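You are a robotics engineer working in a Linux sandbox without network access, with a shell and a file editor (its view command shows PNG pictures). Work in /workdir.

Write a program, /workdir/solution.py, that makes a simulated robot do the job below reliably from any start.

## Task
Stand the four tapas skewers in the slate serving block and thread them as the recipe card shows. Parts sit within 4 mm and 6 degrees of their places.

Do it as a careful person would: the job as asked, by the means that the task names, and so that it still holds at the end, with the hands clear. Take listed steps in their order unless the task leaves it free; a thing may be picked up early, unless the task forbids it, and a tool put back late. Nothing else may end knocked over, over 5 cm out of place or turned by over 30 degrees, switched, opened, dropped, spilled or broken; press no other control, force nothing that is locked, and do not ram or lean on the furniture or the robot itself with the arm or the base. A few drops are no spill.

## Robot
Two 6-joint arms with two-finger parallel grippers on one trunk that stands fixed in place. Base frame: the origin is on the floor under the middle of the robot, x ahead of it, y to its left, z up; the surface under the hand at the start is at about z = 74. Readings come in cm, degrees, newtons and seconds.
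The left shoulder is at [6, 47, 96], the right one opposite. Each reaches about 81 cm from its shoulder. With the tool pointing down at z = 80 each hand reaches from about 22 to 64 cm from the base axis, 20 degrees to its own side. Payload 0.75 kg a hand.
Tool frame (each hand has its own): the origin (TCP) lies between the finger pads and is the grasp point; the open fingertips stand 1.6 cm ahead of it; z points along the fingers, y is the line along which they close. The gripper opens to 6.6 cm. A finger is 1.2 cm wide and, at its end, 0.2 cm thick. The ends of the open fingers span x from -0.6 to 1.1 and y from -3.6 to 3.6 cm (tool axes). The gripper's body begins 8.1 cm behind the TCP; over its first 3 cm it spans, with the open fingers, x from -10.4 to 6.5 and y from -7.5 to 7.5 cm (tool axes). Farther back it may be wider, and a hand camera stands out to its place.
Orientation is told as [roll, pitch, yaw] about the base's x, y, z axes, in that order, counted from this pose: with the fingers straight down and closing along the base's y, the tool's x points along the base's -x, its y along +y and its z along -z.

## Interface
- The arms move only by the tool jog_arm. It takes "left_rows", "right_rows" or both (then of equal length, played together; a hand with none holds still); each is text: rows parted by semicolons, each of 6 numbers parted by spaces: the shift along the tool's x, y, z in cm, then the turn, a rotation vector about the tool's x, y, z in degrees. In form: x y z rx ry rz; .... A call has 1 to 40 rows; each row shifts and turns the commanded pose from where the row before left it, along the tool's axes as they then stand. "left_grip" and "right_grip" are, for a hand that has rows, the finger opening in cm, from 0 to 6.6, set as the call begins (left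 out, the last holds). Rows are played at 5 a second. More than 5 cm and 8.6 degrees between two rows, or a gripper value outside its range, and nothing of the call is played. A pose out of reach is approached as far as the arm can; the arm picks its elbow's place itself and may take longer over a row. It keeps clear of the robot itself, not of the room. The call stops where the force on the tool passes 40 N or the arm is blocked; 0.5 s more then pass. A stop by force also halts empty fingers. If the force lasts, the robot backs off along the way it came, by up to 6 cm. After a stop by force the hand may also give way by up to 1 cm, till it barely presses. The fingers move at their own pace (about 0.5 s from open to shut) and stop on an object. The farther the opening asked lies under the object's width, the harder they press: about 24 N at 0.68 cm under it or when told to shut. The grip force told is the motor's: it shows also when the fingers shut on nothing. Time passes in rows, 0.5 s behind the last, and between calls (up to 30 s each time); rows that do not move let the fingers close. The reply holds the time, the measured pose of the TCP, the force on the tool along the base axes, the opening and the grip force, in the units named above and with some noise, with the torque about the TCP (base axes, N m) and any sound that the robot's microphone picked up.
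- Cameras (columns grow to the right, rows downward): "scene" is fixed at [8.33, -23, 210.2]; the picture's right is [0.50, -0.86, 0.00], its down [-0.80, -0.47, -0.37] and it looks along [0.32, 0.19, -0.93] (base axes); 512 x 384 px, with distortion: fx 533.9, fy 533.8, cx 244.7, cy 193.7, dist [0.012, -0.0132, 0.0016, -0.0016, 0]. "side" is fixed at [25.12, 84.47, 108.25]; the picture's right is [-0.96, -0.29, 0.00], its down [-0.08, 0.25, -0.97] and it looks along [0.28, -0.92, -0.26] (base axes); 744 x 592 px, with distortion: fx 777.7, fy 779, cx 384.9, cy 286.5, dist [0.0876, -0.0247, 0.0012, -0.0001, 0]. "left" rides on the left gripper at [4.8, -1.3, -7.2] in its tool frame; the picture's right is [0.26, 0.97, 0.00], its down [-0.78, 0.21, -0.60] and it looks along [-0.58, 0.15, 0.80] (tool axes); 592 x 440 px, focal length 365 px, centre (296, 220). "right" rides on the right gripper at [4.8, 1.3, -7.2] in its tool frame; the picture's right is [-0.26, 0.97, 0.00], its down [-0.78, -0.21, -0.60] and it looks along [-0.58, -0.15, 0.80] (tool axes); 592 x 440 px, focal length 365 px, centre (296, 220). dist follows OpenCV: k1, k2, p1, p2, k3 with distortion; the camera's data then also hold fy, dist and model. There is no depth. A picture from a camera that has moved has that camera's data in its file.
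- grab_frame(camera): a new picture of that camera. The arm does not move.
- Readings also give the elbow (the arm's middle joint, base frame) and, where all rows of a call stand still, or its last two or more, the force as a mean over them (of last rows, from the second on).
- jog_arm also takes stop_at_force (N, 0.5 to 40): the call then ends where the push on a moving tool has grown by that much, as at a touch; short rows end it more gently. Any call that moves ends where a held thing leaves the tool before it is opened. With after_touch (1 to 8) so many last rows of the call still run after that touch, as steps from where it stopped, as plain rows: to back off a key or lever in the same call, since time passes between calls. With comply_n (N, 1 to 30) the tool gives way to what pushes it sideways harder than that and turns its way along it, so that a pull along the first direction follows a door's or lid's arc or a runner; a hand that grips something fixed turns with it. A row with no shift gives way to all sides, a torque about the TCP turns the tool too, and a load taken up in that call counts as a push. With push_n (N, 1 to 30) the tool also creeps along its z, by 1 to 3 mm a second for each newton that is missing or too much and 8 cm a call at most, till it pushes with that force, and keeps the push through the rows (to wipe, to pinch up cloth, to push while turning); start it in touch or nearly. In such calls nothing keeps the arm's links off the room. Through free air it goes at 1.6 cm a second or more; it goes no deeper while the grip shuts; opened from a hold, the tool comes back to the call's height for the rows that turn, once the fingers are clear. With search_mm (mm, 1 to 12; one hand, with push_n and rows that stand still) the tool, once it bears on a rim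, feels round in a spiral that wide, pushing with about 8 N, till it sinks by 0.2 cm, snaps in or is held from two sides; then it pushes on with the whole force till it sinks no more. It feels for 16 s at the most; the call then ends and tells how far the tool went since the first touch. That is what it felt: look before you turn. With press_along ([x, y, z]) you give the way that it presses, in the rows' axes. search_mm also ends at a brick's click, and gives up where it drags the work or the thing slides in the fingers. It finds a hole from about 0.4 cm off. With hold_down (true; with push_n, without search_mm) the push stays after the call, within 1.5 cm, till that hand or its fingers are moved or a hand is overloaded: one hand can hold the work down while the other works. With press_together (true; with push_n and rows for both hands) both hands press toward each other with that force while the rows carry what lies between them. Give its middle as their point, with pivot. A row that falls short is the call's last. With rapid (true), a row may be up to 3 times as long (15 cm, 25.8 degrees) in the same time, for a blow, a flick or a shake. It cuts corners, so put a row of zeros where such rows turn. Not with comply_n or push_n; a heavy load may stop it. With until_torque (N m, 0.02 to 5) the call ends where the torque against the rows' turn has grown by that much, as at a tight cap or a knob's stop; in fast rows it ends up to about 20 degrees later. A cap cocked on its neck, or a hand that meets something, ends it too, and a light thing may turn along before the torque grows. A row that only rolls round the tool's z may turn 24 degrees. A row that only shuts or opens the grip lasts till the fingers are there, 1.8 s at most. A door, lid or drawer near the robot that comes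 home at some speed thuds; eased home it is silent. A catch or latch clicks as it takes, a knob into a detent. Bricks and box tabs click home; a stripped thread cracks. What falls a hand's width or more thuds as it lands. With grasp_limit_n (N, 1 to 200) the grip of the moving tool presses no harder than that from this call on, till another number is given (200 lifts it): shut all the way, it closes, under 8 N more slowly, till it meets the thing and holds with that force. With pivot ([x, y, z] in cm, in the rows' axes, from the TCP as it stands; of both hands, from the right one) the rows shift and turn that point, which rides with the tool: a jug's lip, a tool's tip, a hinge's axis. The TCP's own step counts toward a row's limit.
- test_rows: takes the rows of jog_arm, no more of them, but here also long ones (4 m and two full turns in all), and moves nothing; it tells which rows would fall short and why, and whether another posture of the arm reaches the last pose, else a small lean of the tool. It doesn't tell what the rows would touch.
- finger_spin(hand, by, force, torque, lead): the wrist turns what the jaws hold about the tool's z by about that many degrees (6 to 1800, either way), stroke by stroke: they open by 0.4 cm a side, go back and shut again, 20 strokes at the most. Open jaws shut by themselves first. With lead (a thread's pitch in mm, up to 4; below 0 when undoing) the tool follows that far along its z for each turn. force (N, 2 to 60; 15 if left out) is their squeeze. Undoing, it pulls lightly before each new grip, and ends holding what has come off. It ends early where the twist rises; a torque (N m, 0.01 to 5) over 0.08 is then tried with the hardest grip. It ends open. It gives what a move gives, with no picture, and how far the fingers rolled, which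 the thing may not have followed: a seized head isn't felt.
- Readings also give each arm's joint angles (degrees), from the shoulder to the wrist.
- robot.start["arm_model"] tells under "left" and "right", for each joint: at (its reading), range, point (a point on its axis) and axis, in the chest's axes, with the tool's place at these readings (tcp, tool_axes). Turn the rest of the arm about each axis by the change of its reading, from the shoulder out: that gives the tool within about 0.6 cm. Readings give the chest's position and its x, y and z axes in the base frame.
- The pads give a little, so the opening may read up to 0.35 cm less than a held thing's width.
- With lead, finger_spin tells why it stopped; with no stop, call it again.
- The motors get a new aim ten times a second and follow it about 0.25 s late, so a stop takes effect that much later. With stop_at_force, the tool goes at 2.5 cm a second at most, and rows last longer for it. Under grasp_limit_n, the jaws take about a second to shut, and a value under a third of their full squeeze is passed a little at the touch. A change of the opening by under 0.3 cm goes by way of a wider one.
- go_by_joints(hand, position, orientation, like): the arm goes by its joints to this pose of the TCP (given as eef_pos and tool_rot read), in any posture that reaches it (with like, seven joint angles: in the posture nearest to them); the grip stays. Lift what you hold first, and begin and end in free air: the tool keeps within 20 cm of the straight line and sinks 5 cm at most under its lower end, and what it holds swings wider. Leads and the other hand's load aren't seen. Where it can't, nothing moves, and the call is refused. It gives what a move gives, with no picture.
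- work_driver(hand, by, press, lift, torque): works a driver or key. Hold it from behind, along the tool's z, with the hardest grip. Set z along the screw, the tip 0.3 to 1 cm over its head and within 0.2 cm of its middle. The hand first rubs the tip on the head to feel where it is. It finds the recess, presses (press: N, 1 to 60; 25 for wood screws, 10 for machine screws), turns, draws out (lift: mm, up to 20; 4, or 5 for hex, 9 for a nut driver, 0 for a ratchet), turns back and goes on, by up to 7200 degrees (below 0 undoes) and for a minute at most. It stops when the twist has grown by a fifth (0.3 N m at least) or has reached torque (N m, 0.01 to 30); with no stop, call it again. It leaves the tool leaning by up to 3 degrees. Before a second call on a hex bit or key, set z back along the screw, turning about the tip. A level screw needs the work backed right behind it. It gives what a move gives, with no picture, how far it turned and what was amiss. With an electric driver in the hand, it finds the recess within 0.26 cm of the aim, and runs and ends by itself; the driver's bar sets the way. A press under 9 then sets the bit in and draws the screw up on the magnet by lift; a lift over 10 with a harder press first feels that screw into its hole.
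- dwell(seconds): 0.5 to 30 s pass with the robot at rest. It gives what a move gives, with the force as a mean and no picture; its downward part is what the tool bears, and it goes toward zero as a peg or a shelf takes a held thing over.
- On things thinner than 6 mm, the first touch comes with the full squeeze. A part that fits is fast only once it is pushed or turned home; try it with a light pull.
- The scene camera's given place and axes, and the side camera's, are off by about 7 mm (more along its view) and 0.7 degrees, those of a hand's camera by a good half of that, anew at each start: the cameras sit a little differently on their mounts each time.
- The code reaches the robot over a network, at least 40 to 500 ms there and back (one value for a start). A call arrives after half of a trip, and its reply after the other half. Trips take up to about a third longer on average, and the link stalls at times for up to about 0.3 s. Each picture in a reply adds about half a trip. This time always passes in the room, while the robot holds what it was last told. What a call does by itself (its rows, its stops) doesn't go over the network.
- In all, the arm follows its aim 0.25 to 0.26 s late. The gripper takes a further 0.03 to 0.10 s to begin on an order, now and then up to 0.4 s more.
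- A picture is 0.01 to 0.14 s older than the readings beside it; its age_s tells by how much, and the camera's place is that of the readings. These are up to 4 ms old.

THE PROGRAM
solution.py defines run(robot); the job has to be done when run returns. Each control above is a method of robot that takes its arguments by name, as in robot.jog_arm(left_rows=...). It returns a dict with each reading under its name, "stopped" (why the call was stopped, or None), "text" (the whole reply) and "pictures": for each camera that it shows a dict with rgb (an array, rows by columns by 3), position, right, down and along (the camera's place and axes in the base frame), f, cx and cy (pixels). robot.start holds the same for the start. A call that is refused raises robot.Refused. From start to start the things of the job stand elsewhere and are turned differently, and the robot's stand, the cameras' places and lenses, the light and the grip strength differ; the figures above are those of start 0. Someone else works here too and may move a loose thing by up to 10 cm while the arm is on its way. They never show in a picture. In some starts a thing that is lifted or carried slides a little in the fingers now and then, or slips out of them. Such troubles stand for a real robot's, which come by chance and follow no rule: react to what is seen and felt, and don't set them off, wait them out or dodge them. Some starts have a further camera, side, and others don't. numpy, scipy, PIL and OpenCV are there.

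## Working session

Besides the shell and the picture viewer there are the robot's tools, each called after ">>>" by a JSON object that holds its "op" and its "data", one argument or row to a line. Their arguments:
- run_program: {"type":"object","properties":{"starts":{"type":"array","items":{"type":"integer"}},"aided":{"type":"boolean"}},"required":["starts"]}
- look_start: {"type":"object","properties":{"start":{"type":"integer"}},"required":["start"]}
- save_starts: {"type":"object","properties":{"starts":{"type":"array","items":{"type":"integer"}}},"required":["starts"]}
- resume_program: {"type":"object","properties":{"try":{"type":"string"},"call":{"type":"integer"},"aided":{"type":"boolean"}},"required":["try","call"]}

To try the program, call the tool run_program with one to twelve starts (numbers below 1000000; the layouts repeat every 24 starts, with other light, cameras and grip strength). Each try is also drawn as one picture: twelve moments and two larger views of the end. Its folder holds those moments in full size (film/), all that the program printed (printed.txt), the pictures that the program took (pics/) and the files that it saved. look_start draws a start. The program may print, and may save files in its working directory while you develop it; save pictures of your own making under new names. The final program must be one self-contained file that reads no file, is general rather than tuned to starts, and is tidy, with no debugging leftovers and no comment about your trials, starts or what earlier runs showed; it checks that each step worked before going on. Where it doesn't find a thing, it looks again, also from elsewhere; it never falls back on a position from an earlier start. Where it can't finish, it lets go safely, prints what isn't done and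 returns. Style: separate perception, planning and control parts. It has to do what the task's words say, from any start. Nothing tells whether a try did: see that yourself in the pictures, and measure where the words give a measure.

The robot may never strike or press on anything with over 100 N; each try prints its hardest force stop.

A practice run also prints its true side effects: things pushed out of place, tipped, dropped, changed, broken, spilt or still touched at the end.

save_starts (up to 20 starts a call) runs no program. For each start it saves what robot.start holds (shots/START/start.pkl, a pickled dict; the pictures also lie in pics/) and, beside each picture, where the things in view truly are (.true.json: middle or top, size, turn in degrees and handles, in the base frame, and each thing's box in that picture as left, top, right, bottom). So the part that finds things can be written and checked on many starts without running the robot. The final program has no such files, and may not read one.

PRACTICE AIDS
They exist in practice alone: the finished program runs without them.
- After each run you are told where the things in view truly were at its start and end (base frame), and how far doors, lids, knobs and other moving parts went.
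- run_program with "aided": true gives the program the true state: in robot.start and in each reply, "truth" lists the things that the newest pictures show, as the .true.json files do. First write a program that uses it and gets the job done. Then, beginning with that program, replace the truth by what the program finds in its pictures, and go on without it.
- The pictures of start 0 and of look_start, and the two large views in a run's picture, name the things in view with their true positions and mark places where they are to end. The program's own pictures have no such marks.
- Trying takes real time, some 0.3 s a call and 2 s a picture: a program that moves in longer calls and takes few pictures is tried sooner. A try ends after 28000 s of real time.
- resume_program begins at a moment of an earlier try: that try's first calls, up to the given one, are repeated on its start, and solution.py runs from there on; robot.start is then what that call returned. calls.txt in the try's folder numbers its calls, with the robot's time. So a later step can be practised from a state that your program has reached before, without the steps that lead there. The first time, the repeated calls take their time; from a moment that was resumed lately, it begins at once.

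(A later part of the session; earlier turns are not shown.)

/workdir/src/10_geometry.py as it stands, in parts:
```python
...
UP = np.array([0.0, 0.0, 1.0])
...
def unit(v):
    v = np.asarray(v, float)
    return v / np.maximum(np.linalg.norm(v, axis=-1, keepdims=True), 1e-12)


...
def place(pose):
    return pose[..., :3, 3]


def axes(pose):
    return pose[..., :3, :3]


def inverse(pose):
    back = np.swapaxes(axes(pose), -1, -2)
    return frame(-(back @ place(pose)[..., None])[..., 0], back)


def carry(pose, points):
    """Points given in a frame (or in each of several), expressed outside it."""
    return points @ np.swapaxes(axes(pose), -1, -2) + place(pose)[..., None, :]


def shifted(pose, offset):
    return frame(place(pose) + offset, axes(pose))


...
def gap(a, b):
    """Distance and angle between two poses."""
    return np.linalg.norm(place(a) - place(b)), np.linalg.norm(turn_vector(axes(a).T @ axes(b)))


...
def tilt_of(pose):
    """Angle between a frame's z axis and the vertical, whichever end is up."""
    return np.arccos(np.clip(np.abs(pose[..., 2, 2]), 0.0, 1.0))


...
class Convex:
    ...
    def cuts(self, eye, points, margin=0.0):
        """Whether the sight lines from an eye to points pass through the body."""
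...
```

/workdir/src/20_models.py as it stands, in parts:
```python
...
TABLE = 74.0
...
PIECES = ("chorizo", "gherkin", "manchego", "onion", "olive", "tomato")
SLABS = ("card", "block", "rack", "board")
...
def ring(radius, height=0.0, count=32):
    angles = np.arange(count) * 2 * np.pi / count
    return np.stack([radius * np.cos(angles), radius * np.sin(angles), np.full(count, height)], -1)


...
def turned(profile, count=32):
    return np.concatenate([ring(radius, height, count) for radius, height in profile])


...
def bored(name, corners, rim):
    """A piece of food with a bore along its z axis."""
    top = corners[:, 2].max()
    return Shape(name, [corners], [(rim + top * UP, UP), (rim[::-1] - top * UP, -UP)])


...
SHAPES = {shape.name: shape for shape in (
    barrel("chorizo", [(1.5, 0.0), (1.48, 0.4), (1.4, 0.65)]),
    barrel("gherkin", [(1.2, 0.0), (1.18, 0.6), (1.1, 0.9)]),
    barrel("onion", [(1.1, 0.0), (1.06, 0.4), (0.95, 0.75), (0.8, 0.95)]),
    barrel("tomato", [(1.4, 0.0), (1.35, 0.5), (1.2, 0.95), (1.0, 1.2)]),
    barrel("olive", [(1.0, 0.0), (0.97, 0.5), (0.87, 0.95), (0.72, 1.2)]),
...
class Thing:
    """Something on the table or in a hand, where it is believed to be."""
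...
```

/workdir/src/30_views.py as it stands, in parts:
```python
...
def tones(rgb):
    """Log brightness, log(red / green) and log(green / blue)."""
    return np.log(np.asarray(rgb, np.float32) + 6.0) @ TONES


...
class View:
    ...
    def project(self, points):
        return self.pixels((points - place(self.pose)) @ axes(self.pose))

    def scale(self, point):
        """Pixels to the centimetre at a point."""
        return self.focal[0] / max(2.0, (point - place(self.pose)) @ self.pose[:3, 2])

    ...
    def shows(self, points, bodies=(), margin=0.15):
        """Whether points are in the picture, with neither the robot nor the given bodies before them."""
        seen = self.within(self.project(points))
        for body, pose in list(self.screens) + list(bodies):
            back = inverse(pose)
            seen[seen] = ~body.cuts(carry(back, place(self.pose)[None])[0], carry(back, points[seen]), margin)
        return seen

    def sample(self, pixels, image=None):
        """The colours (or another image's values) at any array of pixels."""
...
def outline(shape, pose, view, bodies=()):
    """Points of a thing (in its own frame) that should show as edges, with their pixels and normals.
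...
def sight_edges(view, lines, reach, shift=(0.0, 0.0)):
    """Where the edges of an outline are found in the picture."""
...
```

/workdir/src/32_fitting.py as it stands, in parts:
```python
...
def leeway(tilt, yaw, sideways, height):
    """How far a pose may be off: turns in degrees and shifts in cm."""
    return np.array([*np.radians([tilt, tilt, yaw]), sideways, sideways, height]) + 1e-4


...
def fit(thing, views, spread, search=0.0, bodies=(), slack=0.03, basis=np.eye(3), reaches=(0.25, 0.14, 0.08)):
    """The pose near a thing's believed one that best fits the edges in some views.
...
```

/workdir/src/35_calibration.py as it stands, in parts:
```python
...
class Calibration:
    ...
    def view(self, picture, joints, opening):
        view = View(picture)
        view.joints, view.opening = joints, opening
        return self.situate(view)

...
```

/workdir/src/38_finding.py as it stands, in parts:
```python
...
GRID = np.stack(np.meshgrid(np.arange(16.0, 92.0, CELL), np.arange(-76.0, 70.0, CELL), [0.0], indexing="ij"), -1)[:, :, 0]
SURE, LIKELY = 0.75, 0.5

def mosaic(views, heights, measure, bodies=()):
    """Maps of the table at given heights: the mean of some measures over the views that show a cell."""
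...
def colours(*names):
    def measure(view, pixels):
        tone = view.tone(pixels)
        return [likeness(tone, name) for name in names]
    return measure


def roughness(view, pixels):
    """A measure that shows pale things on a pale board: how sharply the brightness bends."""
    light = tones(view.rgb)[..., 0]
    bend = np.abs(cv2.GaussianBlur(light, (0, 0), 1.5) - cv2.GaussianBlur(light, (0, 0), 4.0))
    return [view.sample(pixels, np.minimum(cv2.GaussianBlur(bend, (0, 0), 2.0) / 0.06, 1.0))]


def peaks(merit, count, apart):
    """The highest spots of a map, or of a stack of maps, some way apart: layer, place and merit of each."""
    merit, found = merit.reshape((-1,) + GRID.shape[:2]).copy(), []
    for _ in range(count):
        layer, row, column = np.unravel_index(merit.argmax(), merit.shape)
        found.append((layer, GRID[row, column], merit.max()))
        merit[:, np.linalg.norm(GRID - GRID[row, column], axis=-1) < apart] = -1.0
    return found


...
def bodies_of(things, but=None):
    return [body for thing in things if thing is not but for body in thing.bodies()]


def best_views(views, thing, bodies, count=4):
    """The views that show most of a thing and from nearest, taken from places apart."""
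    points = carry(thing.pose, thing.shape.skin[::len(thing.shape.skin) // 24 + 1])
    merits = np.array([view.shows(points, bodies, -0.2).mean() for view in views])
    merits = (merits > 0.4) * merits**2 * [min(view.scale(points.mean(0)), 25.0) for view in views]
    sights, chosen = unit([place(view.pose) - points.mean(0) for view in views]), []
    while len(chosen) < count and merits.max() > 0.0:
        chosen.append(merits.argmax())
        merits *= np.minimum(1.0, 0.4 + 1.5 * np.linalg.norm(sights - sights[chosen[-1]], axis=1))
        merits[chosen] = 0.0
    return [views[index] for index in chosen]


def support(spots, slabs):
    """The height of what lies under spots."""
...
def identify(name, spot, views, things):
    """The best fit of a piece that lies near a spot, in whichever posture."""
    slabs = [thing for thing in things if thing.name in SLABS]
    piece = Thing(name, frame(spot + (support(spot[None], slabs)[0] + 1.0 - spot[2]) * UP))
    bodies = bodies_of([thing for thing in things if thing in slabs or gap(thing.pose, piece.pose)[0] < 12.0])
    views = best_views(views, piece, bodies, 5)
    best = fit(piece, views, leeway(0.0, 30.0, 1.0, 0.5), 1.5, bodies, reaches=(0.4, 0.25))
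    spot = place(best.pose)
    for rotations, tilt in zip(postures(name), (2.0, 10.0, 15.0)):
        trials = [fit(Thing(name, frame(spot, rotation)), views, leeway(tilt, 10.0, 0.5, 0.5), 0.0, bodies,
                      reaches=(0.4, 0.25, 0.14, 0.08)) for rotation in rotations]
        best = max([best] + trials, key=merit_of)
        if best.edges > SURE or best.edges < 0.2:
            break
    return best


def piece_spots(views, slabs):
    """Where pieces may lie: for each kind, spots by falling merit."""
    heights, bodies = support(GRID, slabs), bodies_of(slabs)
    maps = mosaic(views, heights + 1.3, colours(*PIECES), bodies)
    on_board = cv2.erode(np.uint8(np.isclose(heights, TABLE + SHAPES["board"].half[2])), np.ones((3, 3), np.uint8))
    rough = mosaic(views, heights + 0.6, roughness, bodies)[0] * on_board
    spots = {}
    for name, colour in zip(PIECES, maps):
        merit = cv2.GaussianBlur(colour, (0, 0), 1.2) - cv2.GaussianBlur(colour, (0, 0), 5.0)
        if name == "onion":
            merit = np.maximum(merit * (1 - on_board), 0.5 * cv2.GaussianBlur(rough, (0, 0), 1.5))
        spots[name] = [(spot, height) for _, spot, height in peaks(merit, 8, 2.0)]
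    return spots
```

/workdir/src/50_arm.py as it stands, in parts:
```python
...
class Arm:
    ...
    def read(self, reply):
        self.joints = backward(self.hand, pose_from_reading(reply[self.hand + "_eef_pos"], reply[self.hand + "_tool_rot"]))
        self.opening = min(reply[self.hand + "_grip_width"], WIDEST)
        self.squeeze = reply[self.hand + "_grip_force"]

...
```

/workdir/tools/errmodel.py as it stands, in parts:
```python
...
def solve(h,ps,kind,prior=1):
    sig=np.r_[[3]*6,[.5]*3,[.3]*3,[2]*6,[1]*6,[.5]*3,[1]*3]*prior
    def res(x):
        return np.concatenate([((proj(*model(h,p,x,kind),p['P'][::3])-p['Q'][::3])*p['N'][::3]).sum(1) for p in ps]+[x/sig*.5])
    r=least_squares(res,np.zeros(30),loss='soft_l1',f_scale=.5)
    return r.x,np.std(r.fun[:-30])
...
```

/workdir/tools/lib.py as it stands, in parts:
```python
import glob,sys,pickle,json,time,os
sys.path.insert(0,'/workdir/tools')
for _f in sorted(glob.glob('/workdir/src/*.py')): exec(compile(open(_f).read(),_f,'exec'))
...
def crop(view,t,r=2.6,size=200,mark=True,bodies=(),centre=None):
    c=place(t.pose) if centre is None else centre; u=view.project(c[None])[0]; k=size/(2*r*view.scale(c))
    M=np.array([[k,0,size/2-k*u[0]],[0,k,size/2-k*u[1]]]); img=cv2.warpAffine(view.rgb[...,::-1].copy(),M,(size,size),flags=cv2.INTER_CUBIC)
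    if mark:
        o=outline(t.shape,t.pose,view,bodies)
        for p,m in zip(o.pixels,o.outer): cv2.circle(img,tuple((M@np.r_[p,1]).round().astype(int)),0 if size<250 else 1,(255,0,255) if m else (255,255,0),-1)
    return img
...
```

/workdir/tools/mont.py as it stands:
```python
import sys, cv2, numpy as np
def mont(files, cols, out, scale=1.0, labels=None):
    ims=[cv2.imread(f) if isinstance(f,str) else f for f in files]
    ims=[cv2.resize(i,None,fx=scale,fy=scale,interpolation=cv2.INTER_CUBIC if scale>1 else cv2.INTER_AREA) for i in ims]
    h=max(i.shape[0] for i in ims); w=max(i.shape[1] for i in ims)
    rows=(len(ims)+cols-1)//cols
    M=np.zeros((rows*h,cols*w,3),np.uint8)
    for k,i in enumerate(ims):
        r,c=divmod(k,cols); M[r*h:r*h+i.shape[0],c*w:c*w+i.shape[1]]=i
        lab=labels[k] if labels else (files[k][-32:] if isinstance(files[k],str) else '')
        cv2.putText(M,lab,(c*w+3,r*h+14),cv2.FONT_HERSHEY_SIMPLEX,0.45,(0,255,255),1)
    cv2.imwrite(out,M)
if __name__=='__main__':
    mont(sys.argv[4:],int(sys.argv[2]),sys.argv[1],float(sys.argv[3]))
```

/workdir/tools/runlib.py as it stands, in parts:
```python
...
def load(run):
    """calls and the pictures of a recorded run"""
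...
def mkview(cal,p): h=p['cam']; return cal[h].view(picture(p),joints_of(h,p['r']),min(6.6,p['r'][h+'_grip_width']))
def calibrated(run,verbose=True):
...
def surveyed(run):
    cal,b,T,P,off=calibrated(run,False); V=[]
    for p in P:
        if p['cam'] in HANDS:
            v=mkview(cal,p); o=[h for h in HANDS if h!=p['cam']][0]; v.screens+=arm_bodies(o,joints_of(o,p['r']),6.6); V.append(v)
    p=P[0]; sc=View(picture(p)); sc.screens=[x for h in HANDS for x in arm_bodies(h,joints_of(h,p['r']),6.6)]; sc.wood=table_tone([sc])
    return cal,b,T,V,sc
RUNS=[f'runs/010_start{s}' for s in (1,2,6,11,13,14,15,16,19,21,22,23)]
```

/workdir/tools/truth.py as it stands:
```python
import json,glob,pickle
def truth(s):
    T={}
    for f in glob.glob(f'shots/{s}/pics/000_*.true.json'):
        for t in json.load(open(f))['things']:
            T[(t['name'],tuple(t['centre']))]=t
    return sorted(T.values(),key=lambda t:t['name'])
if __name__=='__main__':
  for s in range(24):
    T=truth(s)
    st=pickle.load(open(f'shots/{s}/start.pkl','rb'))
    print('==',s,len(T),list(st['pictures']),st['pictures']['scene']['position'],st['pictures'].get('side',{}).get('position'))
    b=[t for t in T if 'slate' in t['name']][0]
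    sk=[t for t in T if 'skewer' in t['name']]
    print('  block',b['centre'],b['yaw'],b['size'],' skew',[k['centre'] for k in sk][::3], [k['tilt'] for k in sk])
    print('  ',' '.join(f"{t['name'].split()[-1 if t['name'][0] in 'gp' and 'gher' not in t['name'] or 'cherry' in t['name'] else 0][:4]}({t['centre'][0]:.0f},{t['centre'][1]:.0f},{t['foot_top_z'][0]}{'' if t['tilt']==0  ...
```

View /workdir/view/a.png

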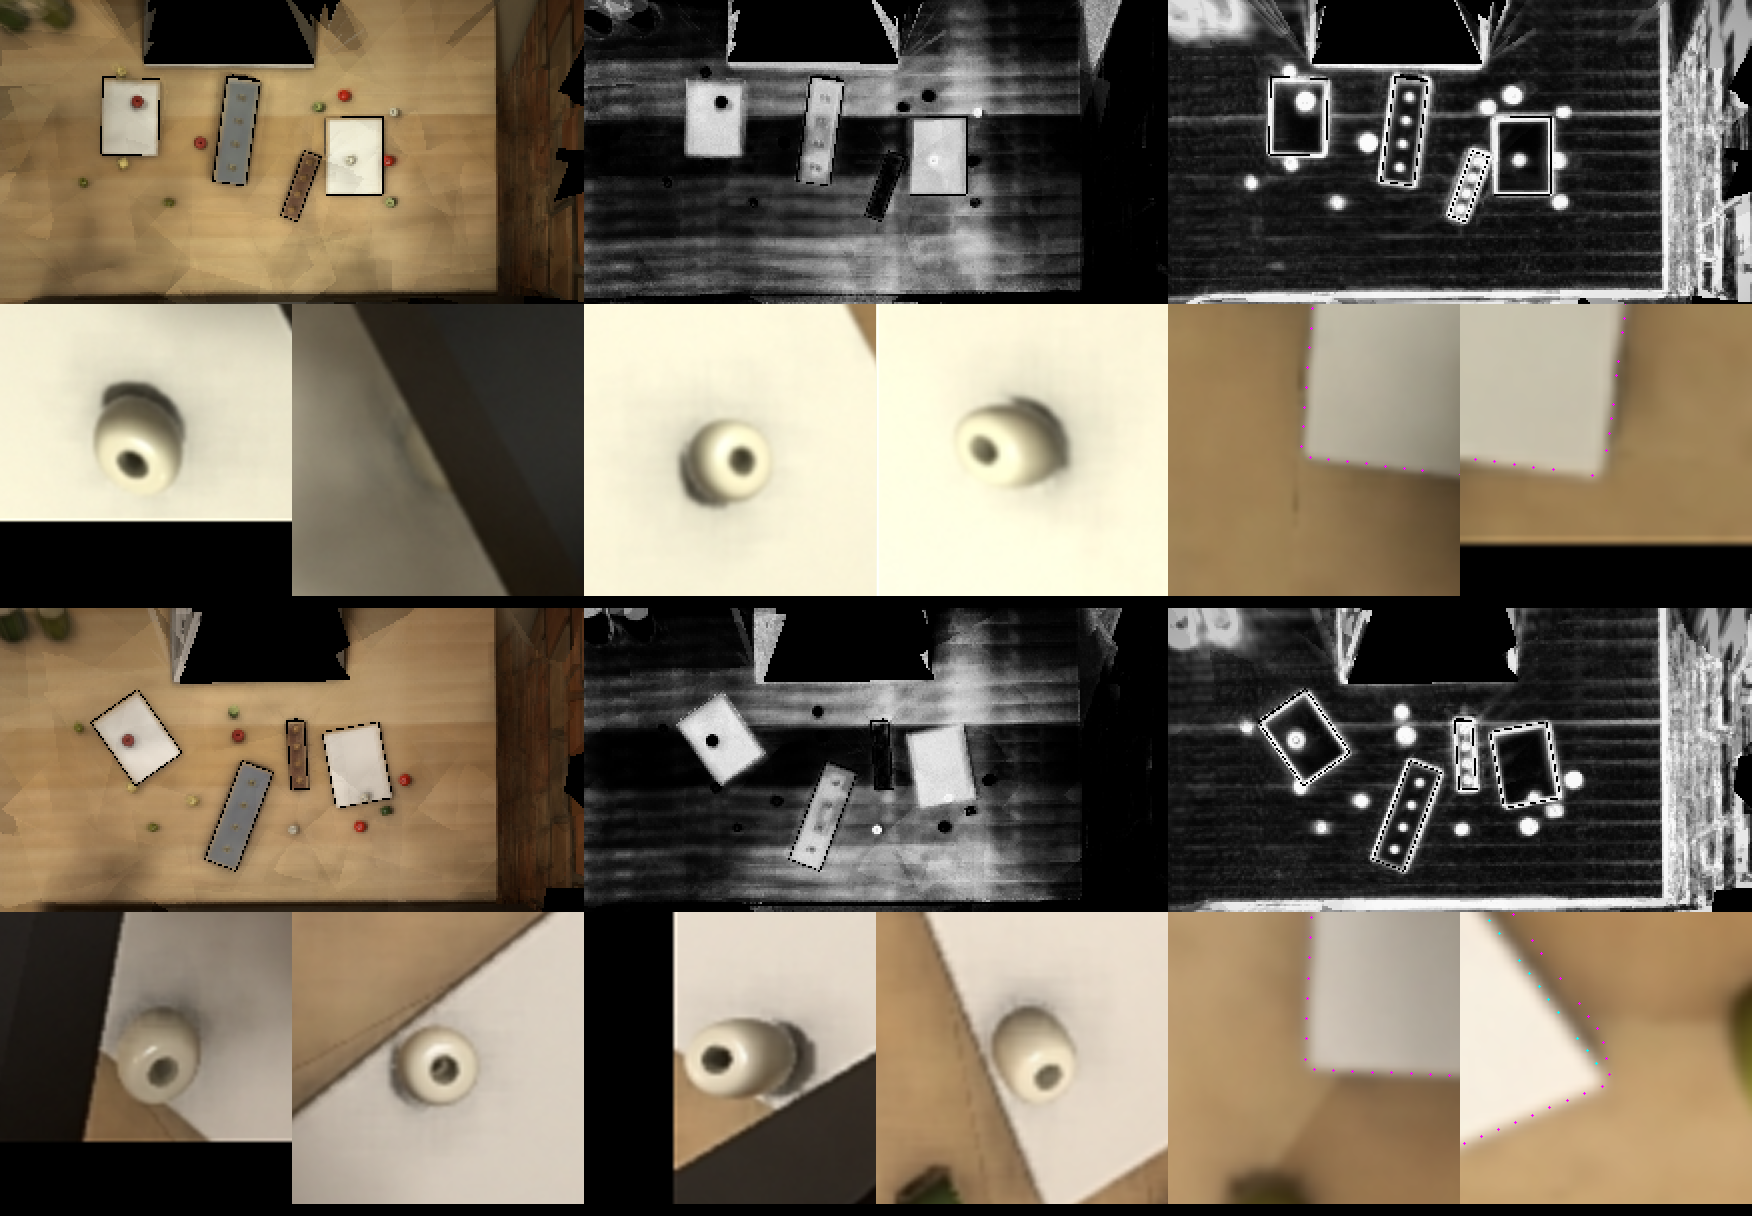

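```bash
cd /workdir; cat > tools/edit.py <<'EOF'
def sub(p,*pairs):
    p='/workdir/'+p; s=open(p).read()
    for a,b in pairs:
        assert s.count(a)==1,(p,s.count(a),a)
        s=s.replace(a,b)
    open(p,'w').write(s)
def cut(p,first,last,new):
    """replace from the text first up to (not including) the text last"""
    p='/workdir/'+p; s=open(p).read(); i=s.index(first); j=s.index(last,i+1) if last else len(s)
    open(p,'w').write(s[:i]+new+s[j:])
EOF
python3 - <<'EOF'
import sys; sys.path.insert(0,'/workdir/tools')
from edit import *
sub('src/30_views.py',('''        for body, pose in list(self.screens) + list(bodies):
            back = inverse(pose)
            seen[seen] = ~body.cuts(carry(back, place(self.pose)[None])[0], carry(back, points[seen]), margin)
        return seen''','''        for group, beyond in ((self.screens, abs(margin)), (bodies, margin)):
            for body, pose in group:
                if seen.any():
                    local = (np.vstack([place(self.pose), points[seen]]) - place(pose)) @ axes(pose)
                    seen[seen] = ~body.cuts(local[0], local[1:], beyond)
        return seen'''))
cut('src/38_finding.py','def roughness','def peaks','''def dark_spots(view, pixels):
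    """A measure that shows pale things on a pale board by their bore or their shade."""
    light, strength = tones(view.rgb)[..., 0], []
    for width in (3.5, 8.0):
        smooth = cv2.GaussianBlur(light, (0, 0), width)
        xx, xy, yy = (view.sample(pixels, cv2.Sobel(smooth, -1, 2 - k, k, scale=0.25)) for k in range(3))
        strength.append(width**2 * (0.5 * (xx + yy) - np.hypot(0.5 * (xx - yy), xy)))
    return [np.clip(np.max(strength, 0) / 0.1, 0.0, 1.0)]


''')
sub('src/38_finding.py',("merits = (merits > 0.4) * merits**2","merits = (merits > 0.15) * merits**2"))
cut('src/38_finding.py','def piece_spots',None,'''def piece_spots(views, things, names):
    """For each kind of piece, spots where one may lie, the likeliest first."""
    slabs = [thing for thing in things if thing.name in SLABS]
    heights, bodies = support(GRID, slabs), bodies_of(slabs)
    merits = [cv2.GaussianBlur(colour, (0, 0), 1.2) - cv2.GaussianBlur(colour, (0, 0), 5.0)
              for colour in mosaic(views, heights + 1.3, colours(*names), bodies)]
    if "onion" in names:
        dark = cv2.GaussianBlur(mosaic(views, heights + 1.8, dark_spots, bodies)[0], (0, 0), 0.7)
        merits[names.index("onion")] = np.where(heights > TABLE, 0.8 * dark, merits[names.index("onion")])
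    return {name: [spot for _, spot, height in peaks(merit * WORKTOP, 14, 2.0) if height > 0.1]
            for name, merit in zip(names, merits)}


def find_pieces(views, things, missing):
    """Pieces that are not among the known things; missing tells how many of each kind."""
    names = sorted((name for name in PIECES if missing[name] > 0), key=lambda name: name == "onion")
    trials = []
    for name, spots in piece_spots(views, things, names).items() if names else ():
        for spot in spots:
            sure = [Thing(kind, found.pose) for kind, found in trials if found.edges > SURE]
            if sum(piece.name == name for piece in sure) >= missing[name]:
                break
            if not any(near(thing, spot, 1.5) for thing in things + sure if thing.name in PIECES):
                trials.append((name, identify(name, spot, views, things + sure)))
    pieces = []
    for name, found in sorted(trials, key=lambda trial: -trial[1].edges - 0.3 * trial[1].colour):
        if (found.edges > LIKELY and sum(piece.name == name for piece in pieces) < missing[name]
                and not any(near(piece, place(found.pose), 1.5) for piece in pieces)):
            pieces.append(Thing(name, found.pose))
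    return pieces
''')
sub('src/38_finding.py',('SURE, LIKELY','WORKTOP = (GRID[..., 0] > 19.5) & (GRID[..., 0] < 82.0) & (GRID[..., 1] > -72.0) & (GRID[..., 1] < 60.0)\nSURE, LIKELY'),
 ('def best_views','''def near(thing, spot, distance):
    """Whether a thing is within a distance of a spot, seen from above."""
    return np.linalg.norm((place(thing.pose) - spot)[:2]) < distance


def best_views'''),
 ("if thing in slabs or gap(thing.pose, piece.pose)[0] < 12.0])","if near(thing, spot, thing.shape.extent + 5.0)])"))
EOF
cat > tools/t_find.py <<'EOF'
from runlib import *
import collections
_id=identify; LOG=[]
def identify2(name,spot,views,things):
    f=_id(name,spot,views,things); LOG.append((name,f)); return f
import lib; lib.identify=identify2
for run in RUNS[int(sys.argv[1])::2]:
    cal,b,T,V,sc=surveyed(run); slabs=[Thing(*x) for x in pickle.load(open(run+'/slabs.pkl','rb'))]; t0=time.time(); LOG.clear()
    F=find_pieces(V,slabs+[t for t in T if t.name=='skewer'],collections.Counter(PIECES*2)); line='%s %d %.0fs '%(run[-7:],len(F),time.time()-t0)
    for name,f in LOG:
        t=min(T,key=lambda t:gap(t.pose,f.pose)[0]); d=place(f.pose)-place(t.pose); got=any(p.pose is f.pose for p in F); tilt=np.degrees(tilt_of(f.pose))
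        if got and t.name==name and np.abs(d).max()<.45 and f.edges>.78 and tilt<5 and not t.tilt: continue
        line+='\n    %s %s e%.2f c%.2f n%d tilt %.0f'%('GOT' if got else 'rej',name,f.edges,f.colour,f.views,tilt)+(' true %s %s tilt %d'%(t.name,d,t.tilt) if np.linalg.norm(d)<2 else ' at %s'%place(f.pose))
    print(line,flush=True)
    pickle.dump([(t.name,t.pose) for t in F],open(run+'/pieces.pkl','wb'))
EOF
cat > tools/both.sh <<'EOF'
export OMP_NUM_THREADS=1; cd /workdir; f=$1; shift; python3 $f 0 "$@" > /tmp/o0 2>&1 & python3 $f 1 "$@" > /tmp/o1 2>&1; wait; cat /tmp/o0 /tmp/o1
EOF
bash tools/both.sh tools/t_find.py
```

```text
_start1 11 20s 
    GOT chorizo e0.91 c0.73 n5 tilt 49 true chorizo [ 0.05  0.1  -0.13] tilt 47
    GOT gherkin e0.74 c0.25 n5 tilt 0 true gherkin [ 0.01  0.06 -0.12] tilt 0
    GOT tomato e0.72 c0.48 n5 tilt 1 at [ 49.73 -38.55  76.25]
    GOT tomato e0.72 c0.65 n5 tilt 0 true tomato [ 0.02  0.06 -0.07] tilt 0
    rej tomato e0.72 c0.64 n5 tilt 0 true tomato [ 0.02  0.07 -0.08] tilt 0
    rej onion e0.58 c0.00 n5 tilt 79 at [ 49.75 -38.49  76.75]
    GOT onion e0.72 c0.84 n5 tilt 2 true onion [0.01 0.1  0.03] tilt 0
    rej onion e0.39 c0.81 n2 tilt 80 at [ 78.47 -23.55  75.02]
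    rej onion e0.35 c0.54 n5 tilt 48 at [73.64  1.97 74.52]
    rej onion e0.37 c0.49 n5 tilt 43 at [73.18 11.2  75.37]
    rej onion e0.37 c0.45 n5 tilt 58 at [74.39  8.96 74.09]
    rej onion e0.35 c0.47 n5 tilt 33 at [73.65 12.38 74.63]
    rej onion e0.34 c0.39 n5 tilt 37 at [74.57  6.97 74.03]
    rej onion e0.45 c0.66 n5 tilt 88 at [73.5  -3.85 74.56]
    rej onion e0.44 c0.43 n5 tilt 47 at [74.43  2.77 73.93]
    rej onion e0.40 c0.62 n5 tilt 42 at [73.32 -9.14 74.69]
    rej onion e0.36 c0.52 n5 tilt 0 at [73.71 -0.75 74.22]
_start6 12 17s 
    GOT manchego e0.78 c0.81 n5 tilt 87 true manchego [0.15 0.12 0.17] tilt 90
    GOT tomato e0.74 c0.46 n5 tilt 3 true tomato [ 0.02  0.06 -0.09] tilt 0
    GOT tomato e0.69 c0.45 n5 tilt 84 at [ 42.31 -26.64  75.06]
    GOT onion e0.75 c0.90 n5 tilt 1 true onion [ 0.04  0.01 -0.  ] tilt 0
    rej onion e0.57 c0.73 n2 tilt 88 at [80.07 23.89 75.16]
    GOT onion e0.62 c0.76 n2 tilt 89 at [77.19 23.29 75.02]
    rej onion e0.38 c0.00 n5 tilt 32 true skewer [ 0.36 -0.44 -0.13] tilt 0
    rej onion e0.19 c0.73 n3 tilt 0 at [ 48.87 -16.78  74.13]
    rej onion e0.11 c0.71 n5 tilt 0 at [69.12 -3.58 74.55]
    rej onion e0.13 c0.78 n5 tilt 0 at [69.07 -7.91 74.5 ]
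    rej onion e0.12 c0.74 n5 tilt 0 at [69.09 -4.01 74.64]
    rej onion e0.12 c0.77 n5 tilt 0 at [68.99 -9.41 74.67]
    rej onion e0.26 c0.65 n4 tilt 42 at [ 51.88 -17.2   74.29]
    rej onion e0.44 c0.81 n2 tilt 46 at [ 81.86 -16.88  74.83]
    rej onion e0.36 c0.00 n5 tilt 88 true skewer [ 0.31 -0.08 -0.35] tilt 0
    rej onion e0.31 c0.63 n5 tilt 0 at [75.95  5.04 75.44]
    rej onion e0.11 c0.45 n5 tilt 0 at [69.07  5.33 74.84]
start13 12 16s 
    GOT chorizo e0.90 c0.71 n5 tilt 46 true chorizo [-0.1  -0.   -0.09] tilt 45
    GOT tomato e0.74 c0.65 n5 tilt 0 at [ 57.6  -17.55  75.36]
    GOT tomato e0.74 c0.62 n5 tilt 1 true tomato [ 0.   -0.08 -0.02] tilt 0
    rej tomato e0.73 c0.63 n5 tilt 1 true tomato [-0.   -0.08 -0.02] tilt 0
    GOT onion e0.72 c0.97 n5 tilt 83 true onion [ 0.05 -0.01  0.18] tilt 99
    rej onion e0.47 c0.42 n5 tilt 33 at [73.74  6.22 74.22]
    rej onion e0.24 c0.79 n1 tilt 0 at [79.93 15.12 75.22]
    rej onion e0.48 c0.84 n3 tilt 88 at [75.83 20.47 75.14]
    rej onion e0.29 c0.87 n3 tilt 86 at [78.48 19.96 74.23]
    rej onion e0.51 c0.81 n1 tilt 47 at [ 78.66 -19.94  74.9 ]
    rej onion e0.32 c0.51 n5 tilt 51 at [73.14 15.76 73.86]
    rej onion e0.45 c0.04 n5 tilt 87 true skewer [ 1.1  -1.12 -1.12] tilt 0
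    rej onion e0.39 c0.49 n5 tilt 54 at [73.7   1.88 74.03]
    rej onion e0.19 c0.54 n5 tilt 0 at [74.41 -3.05 73.44]
    rej onion e0.35 c0.49 n5 tilt 46 at [73.51 13.1  73.72]
start15 11 17s 
    GOT gherkin e0.76 c0.39 n5 tilt 3 true gherkin [-0.03 -0.16  0.14] tilt 0
    GOT gherkin e0.77 c0.43 n5 tilt 0 true gherkin [ 0.03 -0.09  0.22] tilt 0
    GOT tomato e0.67 c0.55 n5 tilt 36 true tomato [ 0.01 -0.26 -0.05] tilt 0
    GOT tomato e0.69 c0.60 n5 tilt 1 at [ 39.22 -18.93  75.34]
    rej tomato e0.68 c0.46 n5 tilt 81 true tomato [ 0.05 -0.11  0.  ] tilt 0
    rej onion e0.47 c0.84 n4 tilt 52 at [77.7  20.89 75.14]
    GOT onion e0.77 c0.97 n5 tilt 0 true onion [ 0.02 -0.16  0.21] tilt 0
    rej onion e0.41 c0.85 n3 tilt 75 at [79.82 20.71 74.92]
    rej onion e0.40 c0.71 n2 tilt 87 at [ 79.38 -19.59  74.58]
    rej onion e0.35 c0.73 n5 tilt 86 at [64.06 -6.6  74.41]
    rej onion e0.41 c0.73 n5 tilt 74 at [75.55 11.35 74.41]
    rej onion e0.30 c0.54 n5 tilt 44 at [75.23  9.72 73.63]
    rej onion e0.32 c0.52 n5 tilt 35 at [74.51 14.28 74.35]
    rej onion e0.34 c0.59 n5 tilt 39 at [74.22  6.58 74.23]
    rej onion e0.33 c0.62 n5 tilt 47 at [74.6   3.78 73.41]
    rej onion e0.29 c0.67 n5 tilt 78 at [73.84  2.02 74.71]
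    rej onion e0.36 c0.85 n2 tilt 76 at [80.5  20.56 74.51]
    rej onion e0.18 c0.39 n5 tilt 0 at [75.3  15.53 73.17]
    rej onion e0.29 c0.69 n5 tilt 80 at [74.08  0.29 73.67]
start19 12 6s 
    GOT olive e0.82 c0.69 n5 tilt 89 true olive [ 0.01  0.03 -0.12] tilt 96
    GOT tomato e0.79 c0.66 n5 tilt 1 at [ 38.68 -27.18  75.19]
    GOT onion e0.78 c0.90 n5 tilt 0 true onion [0.01 0.02 0.08] tilt 0
    GOT onion e0.75 c0.84 n5 tilt 0 true onion [-0.11 -0.04  0.12] tilt 0
start22 12 10s 
    GOT gherkin e0.86 c0.36 n5 tilt 90 true gherkin [ 0.18 -0.09 -0.23] tilt 90
    GOT tomato e0.79 c0.62 n5 tilt 0 at [ 37.1  -20.32  75.12]
    GOT onion e0.78 c0.77 n5 tilt 0 true onion [ 0.07 -0.07  0.01] tilt 0
    rej onion e0.43 c0.45 n1 tilt 86 at [ 79.27 -15.77  74.93]
    rej onion e0.37 c0.08 n5 tilt 49 true skewer [-0.95 -0.04  0.23] tilt 0
    rej onion e0.40 c0.77 n5 tilt 77 at [77.56 25.8  74.72]
    rej onion e0.49 c0.75 n5 tilt 89 at [74.44 25.43 74.83]
    rej onion e0.40 c0.76 n4 tilt 78 at [78.75 25.96 75.06]
_start2 12 17s 
    GOT gherkin e0.76 c0.38 n5 tilt 0 true gherkin [ 0.31 -0.23  0.06] tilt 0
    GOT manchego e0.77 c0.79 n5 tilt 88 true manchego [-0.2  -0.1  -0.14] tilt 90
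    GOT tomato e0.72 c0.49 n5 tilt 1 at [ 67.72 -16.38  75.29]
    rej tomato e0.68 c0.57 n5 tilt 0 true tomato [ 0.31 -0.18 -0.12] tilt 0
    GOT tomato e0.72 c0.51 n5 tilt 1 true tomato [ 0.31 -0.15 -0.18] tilt 0
    rej onion e0.49 c0.80 n2 tilt 89 at [79.38 32.55 74.67]
    rej onion e0.45 c0.58 n2 tilt 86 at [79.36 -8.24 75.51]
    GOT onion e0.76 c0.76 n5 tilt 0 true onion [ 0.33 -0.13  0.1 ] tilt 0
    rej onion e0.44 c0.00 n5 tilt 50 at [51.66 -8.73 76.34]
    rej onion e0.43 c0.64 n5 tilt 90 at [74.4   9.29 73.94]
    rej onion e0.38 c0.61 n4 tilt 57 at [74.72 11.92 74.25]
    GOT onion e0.51 c0.00 n4 tilt 84 true skewer [ 0.23  0.73 -1.43] tilt 0
    rej onion e0.27 c0.44 n5 tilt 37 at [75.47 15.5  73.6 ]
    rej onion e0.27 c0.49 n5 tilt 44 at [74.88 17.83 74.06]
    rej onion e0.38 c0.33 n5 tilt 42 at [76.03 31.37 74.18]
    rej onion e0.26 c0.33 n5 tilt 22 at [75.45 28.37 73.74]
    rej onion e0.37 c0.68 n5 tilt 41 at [74.71  5.93 74.71]
    rej onion e0.47 c0.61 n5 tilt 79 at [76.28 24.89 74.28]
start11 12 6s 
    GOT tomato e0.76 c0.63 n5 tilt 1 true tomato [-0.08  0.02  0.04] tilt 0
    GOT tomato e0.77 c0.62 n5 tilt 0 at [ 37.55 -47.93  75.02]
    GOT onion e0.77 c0.73 n5 tilt 0 true onion [-0.13  0.04 -0.01] tilt 0
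    GOT onion e0.76 c0.97 n5 tilt 79 true onion [-0.21  0.01 -0.06] tilt 81
start14 12 15s 
    GOT chorizo e0.83 c0.77 n5 tilt 46 true chorizo [0.17 0.01 0.03] tilt 43
    GOT olive e0.77 c0.66 n5 tilt 0 true olive [0.15 0.03 0.15] tilt 0
    GOT tomato e0.73 c0.57 n5 tilt 29 true tomato [ 0.12 -0.2  -0.09] tilt 0
    GOT tomato e0.70 c0.60 n5 tilt 83 at [ 64.89 -59.07  74.89]
    rej tomato e0.70 c0.58 n5 tilt 81 at [ 64.89 -59.09  74.87]
    rej onion e0.82 c0.10 n5 tilt 89 true manchego [-0.06 -0.04  0.04] tilt 0
    GOT onion e0.70 c0.94 n5 tilt 1 true onion [-0.11 -0.01 -0.08] tilt 0
    rej onion e0.57 c0.00 n5 tilt 48 at [ 64.5  -58.71  75.56]
    rej onion e0.27 c0.40 n5 tilt 0 at [75.97 10.24 74.78]
    rej onion e0.29 c0.51 n5 tilt 51 at [74.89 12.52 77.45]
    rej onion e0.08 c0.74 n2 tilt 0 at [38.74 60.18 74.98]
    rej onion e0.16 c0.00 n5 tilt 0 true skewer [-0.15  0.06 -1.15] tilt 0
start16 12 21s 
    GOT olive e0.80 c0.75 n5 tilt 85 true olive [-0.02  0.    0.03] tilt 96
    rej tomato e0.74 c0.61 n5 tilt 29 true tomato [ 0.19 -0.06 -0.01] tilt 0
    GOT tomato e0.73 c0.56 n5 tilt 1 at [ 38.45 -58.95  75.35]
    GOT tomato e0.75 c0.63 n5 tilt 1 true tomato [ 0.11  0.   -0.02] tilt 0
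    rej tomato e0.73 c0.55 n5 tilt 1 at [ 38.45 -58.95  75.37]
    GOT onion e0.77 c0.72 n5 tilt 1 true onion [0.01 0.01 0.06] tilt 0
    rej onion e0.42 c0.82 n2 tilt 88 at [ 77.12 -34.26  74.48]
    GOT onion e0.72 c0.71 n4 tilt 45 at [72.79  6.1  74.62]
    rej onion e0.39 c0.55 n5 tilt 87 at [71.13  3.94 74.48]
    rej onion e0.30 c0.49 n5 tilt 37 at [71.53  1.1  73.83]
    rej onion e0.37 c0.57 n5 tilt 41 at [70.82 -3.38 74.39]
    rej onion e0.32 c0.57 n5 tilt 38 at [70.81 -5.72 74.23]
    rej onion e0.33 c0.48 n5 tilt 57 at [71.97 -1.86 73.71]
    rej onion e0.35 c0.62 n5 tilt 55 at [ 69.88 -11.77  74.73]
    rej onion e0.38 c0.59 n5 tilt 40 at [ 69.99 -20.95  73.98]
    rej onion e0.28 c0.49 n5 tilt 47 at [71.04 -7.31 73.46]
    rej onion e0.44 c0.64 n5 tilt 47 at [ 70.43 -14.78  74.55]
    rej onion e0.33 c0.56 n5 tilt 18 at [ 70.17 -19.    73.73]
    rej onion e0.30 c0.56 n5 tilt 36 at [71.29 -9.28 73.7 ]
start21 12 6s 
    GOT chorizo e0.87 c0.58 n5 tilt 49 true chorizo [ 0.28 -0.05 -0.09] tilt 47
    GOT tomato e0.74 c0.49 n5 tilt 1 true tomato [-0.06 -0.21 -0.04] tilt 0
    GOT tomato e0.76 c0.69 n5 tilt 2 at [ 52.29 -26.09  75.33]
    GOT onion e0.78 c0.92 n5 tilt 2 true onion [-0.34 -0.28  0.2 ] tilt 180
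    GOT onion e0.80 c0.92 n5 tilt 0 true onion [-0.49 -0.07  0.13] tilt 0
start23 12 20s 
    GOT gherkin e0.75 c0.39 n5 tilt 2 true gherkin [ 0.23  0.09 -0.06] tilt 0
    GOT gherkin e0.73 c0.37 n5 tilt 1 true gherkin [ 0.01 -0.06 -0.01] tilt 0
    GOT tomato e0.72 c0.46 n5 tilt 3 at [62.73 -2.96 75.11]
    GOT tomato e0.67 c0.35 n5 tilt 88 true tomato [ 0.16  0.04 -0.27] tilt 101
    GOT onion e0.54 c0.77 n2 tilt 68 at [80.46 23.08 74.22]
    rej onion e0.37 c0.35 n5 tilt 60 at [75.19 19.86 74.15]
    rej onion e0.34 c0.61 n5 tilt 59 at [73.33 12.28 75.82]
    rej onion e0.50 c0.05 n4 tilt 81 true skewer [-0.15 -0.22  0.42] tilt 0
    rej onion e0.30 c0.00 n5 tilt 36 true skewer [ 1.06 -0.05  0.54] tilt 0
    rej onion e0.50 c0.60 n4 tilt 86 at [74.8   0.33 74.11]
    rej onion e0.33 c0.57 n5 tilt 85 at [74.01 12.72 75.23]
    rej onion e0.38 c0.45 n5 tilt 51 at [73.55  2.6  74.43]
    GOT onion e0.78 c0.91 n5 tilt 1 true onion [0.05 0.14 0.05] tilt 0
    rej onion e0.31 c0.29 n5 tilt 43 at [73.26  9.67 74.11]
    rej onion e0.47 c0.39 n5 tilt 90 at [74.33  5.06 74.04]
    rej onion e0.48 c0.72 n5 tilt 57 at [75.73 23.33 75.19]
    rej onion e0.25 c0.24 n5 tilt 47 at [75.08 16.65 73.53]
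    rej onion e0.38 c0.57 n5 tilt 50 at [73.54 -1.18 74.66]
```

```bash
cd /workdir; cat > /tmp/a.py <<'EOF'
import sys; sys.path.insert(0,'/workdir/tools')
from runlib import *
ims=[]
for s in (15,14,6,23):
    run='runs/010_start%d'%s
    cal,b,T,V,sc=surveyed(run); slabs=[Thing(*x) for x in pickle.load(open(run+'/slabs.pkl','rb'))]; F=[Thing(*x) for x in pickle.load(open(run+'/pieces.pkl','rb'))]
    t=max([t for t in F if t.name=='tomato'],key=lambda t:tilt_of(t.pose))
    vs=best_views(V,t,bodies_of(slabs),5); ims+=[crop(v,t,size=260,r=2.2) for v in vs]+[np.zeros((9,9,3),np.uint8)]*(5-len(vs))
    t=[t for t in F if t.name=='gherkin'][0]; ims+=[crop(v,t,size=260,r=2.2) for v in best_views(V,t,bodies_of(slabs),5)[:2]]
mont(ims,7,'view/a.png')
EOF
OMP_NUM_THREADS=1 python3 /tmp/a.py
```

```text
(no output)
```

View /workdir/view/a.png

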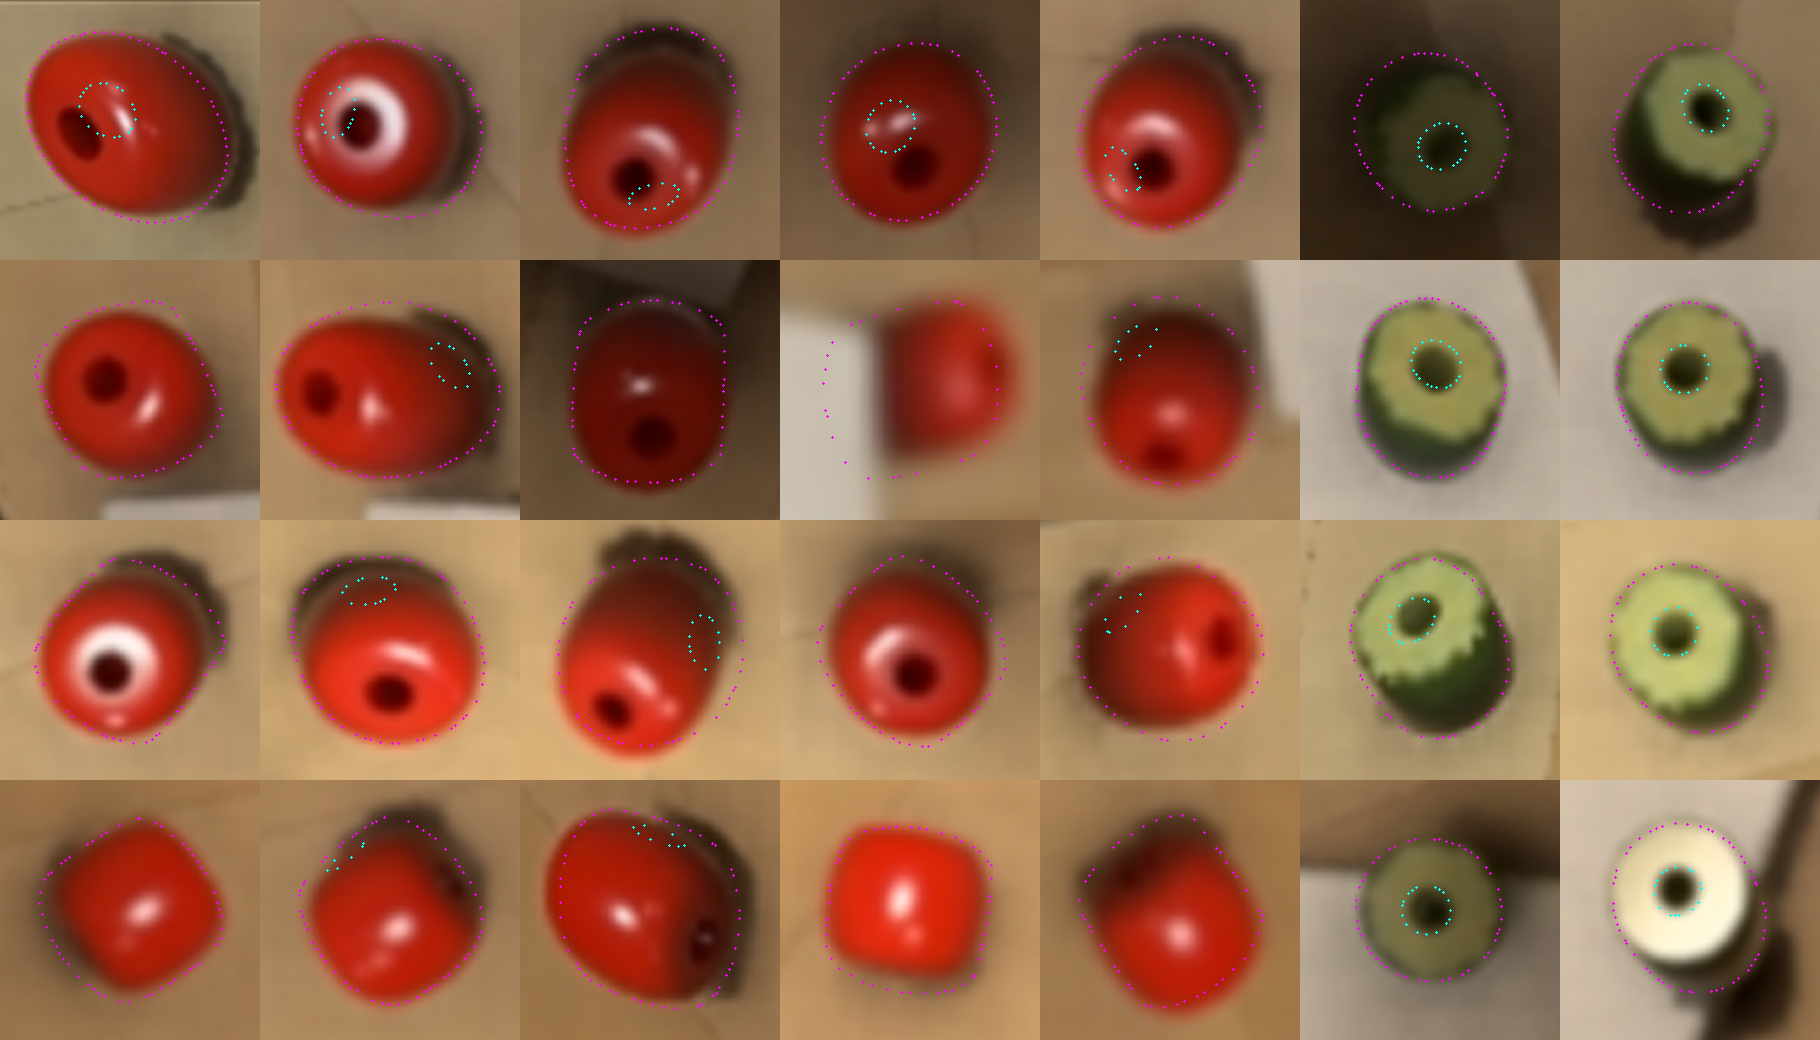

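```bash
cd /workdir; cat > tools/shapefit.py <<'EOF'
from runlib import *
import lib
I={n:[] for n in PIECES}
for run in RUNS[:8]:
    cal,b,T,V,sc=surveyed(run); slabs=[Thing(*x) for x in pickle.load(open(run+'/slabs.pkl','rb'))]
    for t in T:
        if t.name in PIECES and not t.tilt: I[t.name].append((t,best_views(V,t,bodies_of(slabs),5),bodies_of(slabs),'far'))
cal,b,T,P,off=calibrated('runs/009_start20',False); d={p['call']:p for p in P}
G=dict(chorizo=(114,116,118),manchego=(148,150),olive=(188,190),gherkin=(222,224),onion=(260,262,265),tomato=(290,292))
for n,ks in G.items():
    V=[mkview(cal,d[k]) for k in ks]; t=min([t for t in T if t.name==n],key=lambda t:np.linalg.norm(place(t.pose)-place(V[-1].tool))); I[n].append((t,V,[],'near'))
cal,b,T,P,off=calibrated('runs/007_start10',False); V=[mkview(cal,p) for p in P if p['tag']=='close']
for t in T:
    if t.name in PIECES and not t.tilt:
        vs=[v for v in best_views(V,t,[],4) if v.scale(place(t.pose))>14]
        if len(vs)>1: I[t.name].append((t,vs,[],'near'))
H=dict(chorizo=(1.5,.65),gherkin=(1.2,.9),onion=(1.1,.95),tomato=(1.4,1.2),olive=(1.,1.2))
def make(n,p):
    R,h,end,pw,bore,sink=p; u=np.array([0,.35,.6,.8,.92,1.]); prof=[(R-(R-end)*x**pw,x*h) for x in u]
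    return bored(n,turned([(r,s*z) for r,z in prof for s in ((1,-1) if z else (1,))]),ring(bore,-sink))
for n in H:
  for kind in ('far','near'):
    L=[x for x in I[n] if x[3]==kind]; R,h=H[n]; p=np.array([R,h,.8*R,2.,.38,0.]); poses=[]
    SHAPES[n]=make(n,p)
    for t,V,B,_ in L: poses.append(fit(Thing(n,t.pose),V,leeway(0,0,.5,.15),.6,B).pose)
    for it in range(5):
        SHAPES[n]=sh=make(n,p); A=[];y=[];w=[]
        for k,(t,V,B,_) in enumerate(L):
            for v in V:
                o=outline(sh,poses[k],v,B)
                if len(o.points)<10: continue
                sc=v.scale(place(poses[k])); s=sight_edges(v,o,max(2,.14*sc)); q=o.points; rad=unit(q*[1,1,0]); u=np.clip(np.abs(q[:,2])/p[1],1e-3,1); m=o.marked[:,None]; sg=np.sign(q[:,2:])
                D=[~m*rad*(1-u**p[3])[:,None],sg*UP*np.where(m,1,u[:,None]),~m*rad*(u**p[3])[:,None],~m*rad*(-(p[0]-p[2])*u**p[3]*np.log(u))[:,None],m*rad,m*-sg*UP]
                base=v.project(carry(poses[k],q)); J=np.zeros((len(q),6+3*len(L)))
                for j,dq in enumerate(D): J[:,j]=np.sum((v.project(carry(poses[k],q+1e-3*dq))-base)*o.normals,1)/1e-3/sc
                for j in range(3): J[:,6+3*k+j]=np.sum((v.project(carry(poses[k],q)+1e-3*np.eye(3)[j])-base)*o.normals,1)/1e-3/sc
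                r=np.sum((s.pixels-base)*o.normals,1)/sc; A.append(J); y.append(r); w.append(s.weights/(1+(r/.05)**2)/.05**2*.3)
        A,y,w=map(np.concatenate,(A,y,w)); pr=np.r_[1/np.array([.3,.03,.3,1.,.3,.1])**2,np.tile([1,1,1/.15**2],len(L))]
        x0=np.r_[0,p[1]-h,0,p[3]-2,0,p[5],np.concatenate([[0,0,(place(a)-place(b[0].pose))[2]] for a,b in zip(poses,L)])]
        x=np.linalg.solve((A.T*w)@A+np.diag(pr),A.T@(w*y)-pr*x0); p+=x[:6]; poses=[shifted(a,x[6+3*k:9+3*k]) for k,a in enumerate(poses)]
    SHAPES[n]=make(n,p); E=[fit(Thing(n,a),b[1],leeway(0,0,.5,.15),0,b[2]).edges for a,b in zip(poses,L)]
    print(n,kind,len(L),'R h end pw bore sink',p,'dz %.2f'%np.mean([(place(a)-place(b[0].pose))[2] for a,b in zip(poses,L)]),'edges %.2f'%np.mean(E),flush=True)
EOF
OMP_NUM_THREADS=1 python3 tools/shapefit.py
```

```text
chorizo far 13 R h end pw bore sink [ 1.5   0.6   1.43  5.27  0.35 -0.03] dz 0.07 edges 0.96
chorizo near 2 R h end pw bore sink [1.5  0.64 1.16 4.1  0.39 0.14] dz 0.25 edges 0.85
gherkin far 16 R h end pw bore sink [ 1.2   0.87  1.05  1.45  0.34 -0.09] dz -0.01 edges 0.86
gherkin near 1 R h end pw bore sink [1.19 0.89 1.03 2.66 0.38 0.12] dz 0.06 edges 0.84
onion far 14 R h end pw bore sink [ 1.09  0.94  0.88  2.14  0.34 -0.1 ] dz -0.02 edges 0.79
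onion near 2 R h end pw bore sink [ 1.11  0.95  0.82  2.29  0.38 -0.03] dz 0.09 edges 0.92
tomato far 8 R h end pw bore sink [ 1.31  1.17  1.11  2.59  0.34 -0.2 ] dz -0.15 edges 0.84
tomato near 1 R h end pw bore sink [ 1.37  1.2   1.02  1.82  0.39 -0.05] dz 0.17 edges 0.96
olive far 15 R h end pw bore sink [ 0.98  1.14  0.76  3.12  0.35 -0.04] dz 0.01 edges 0.90
olive near 2 R h end pw bore sink [ 0.99  1.2   0.77  2.46  0.38 -0.07] dz 0.09 edges 0.91
```

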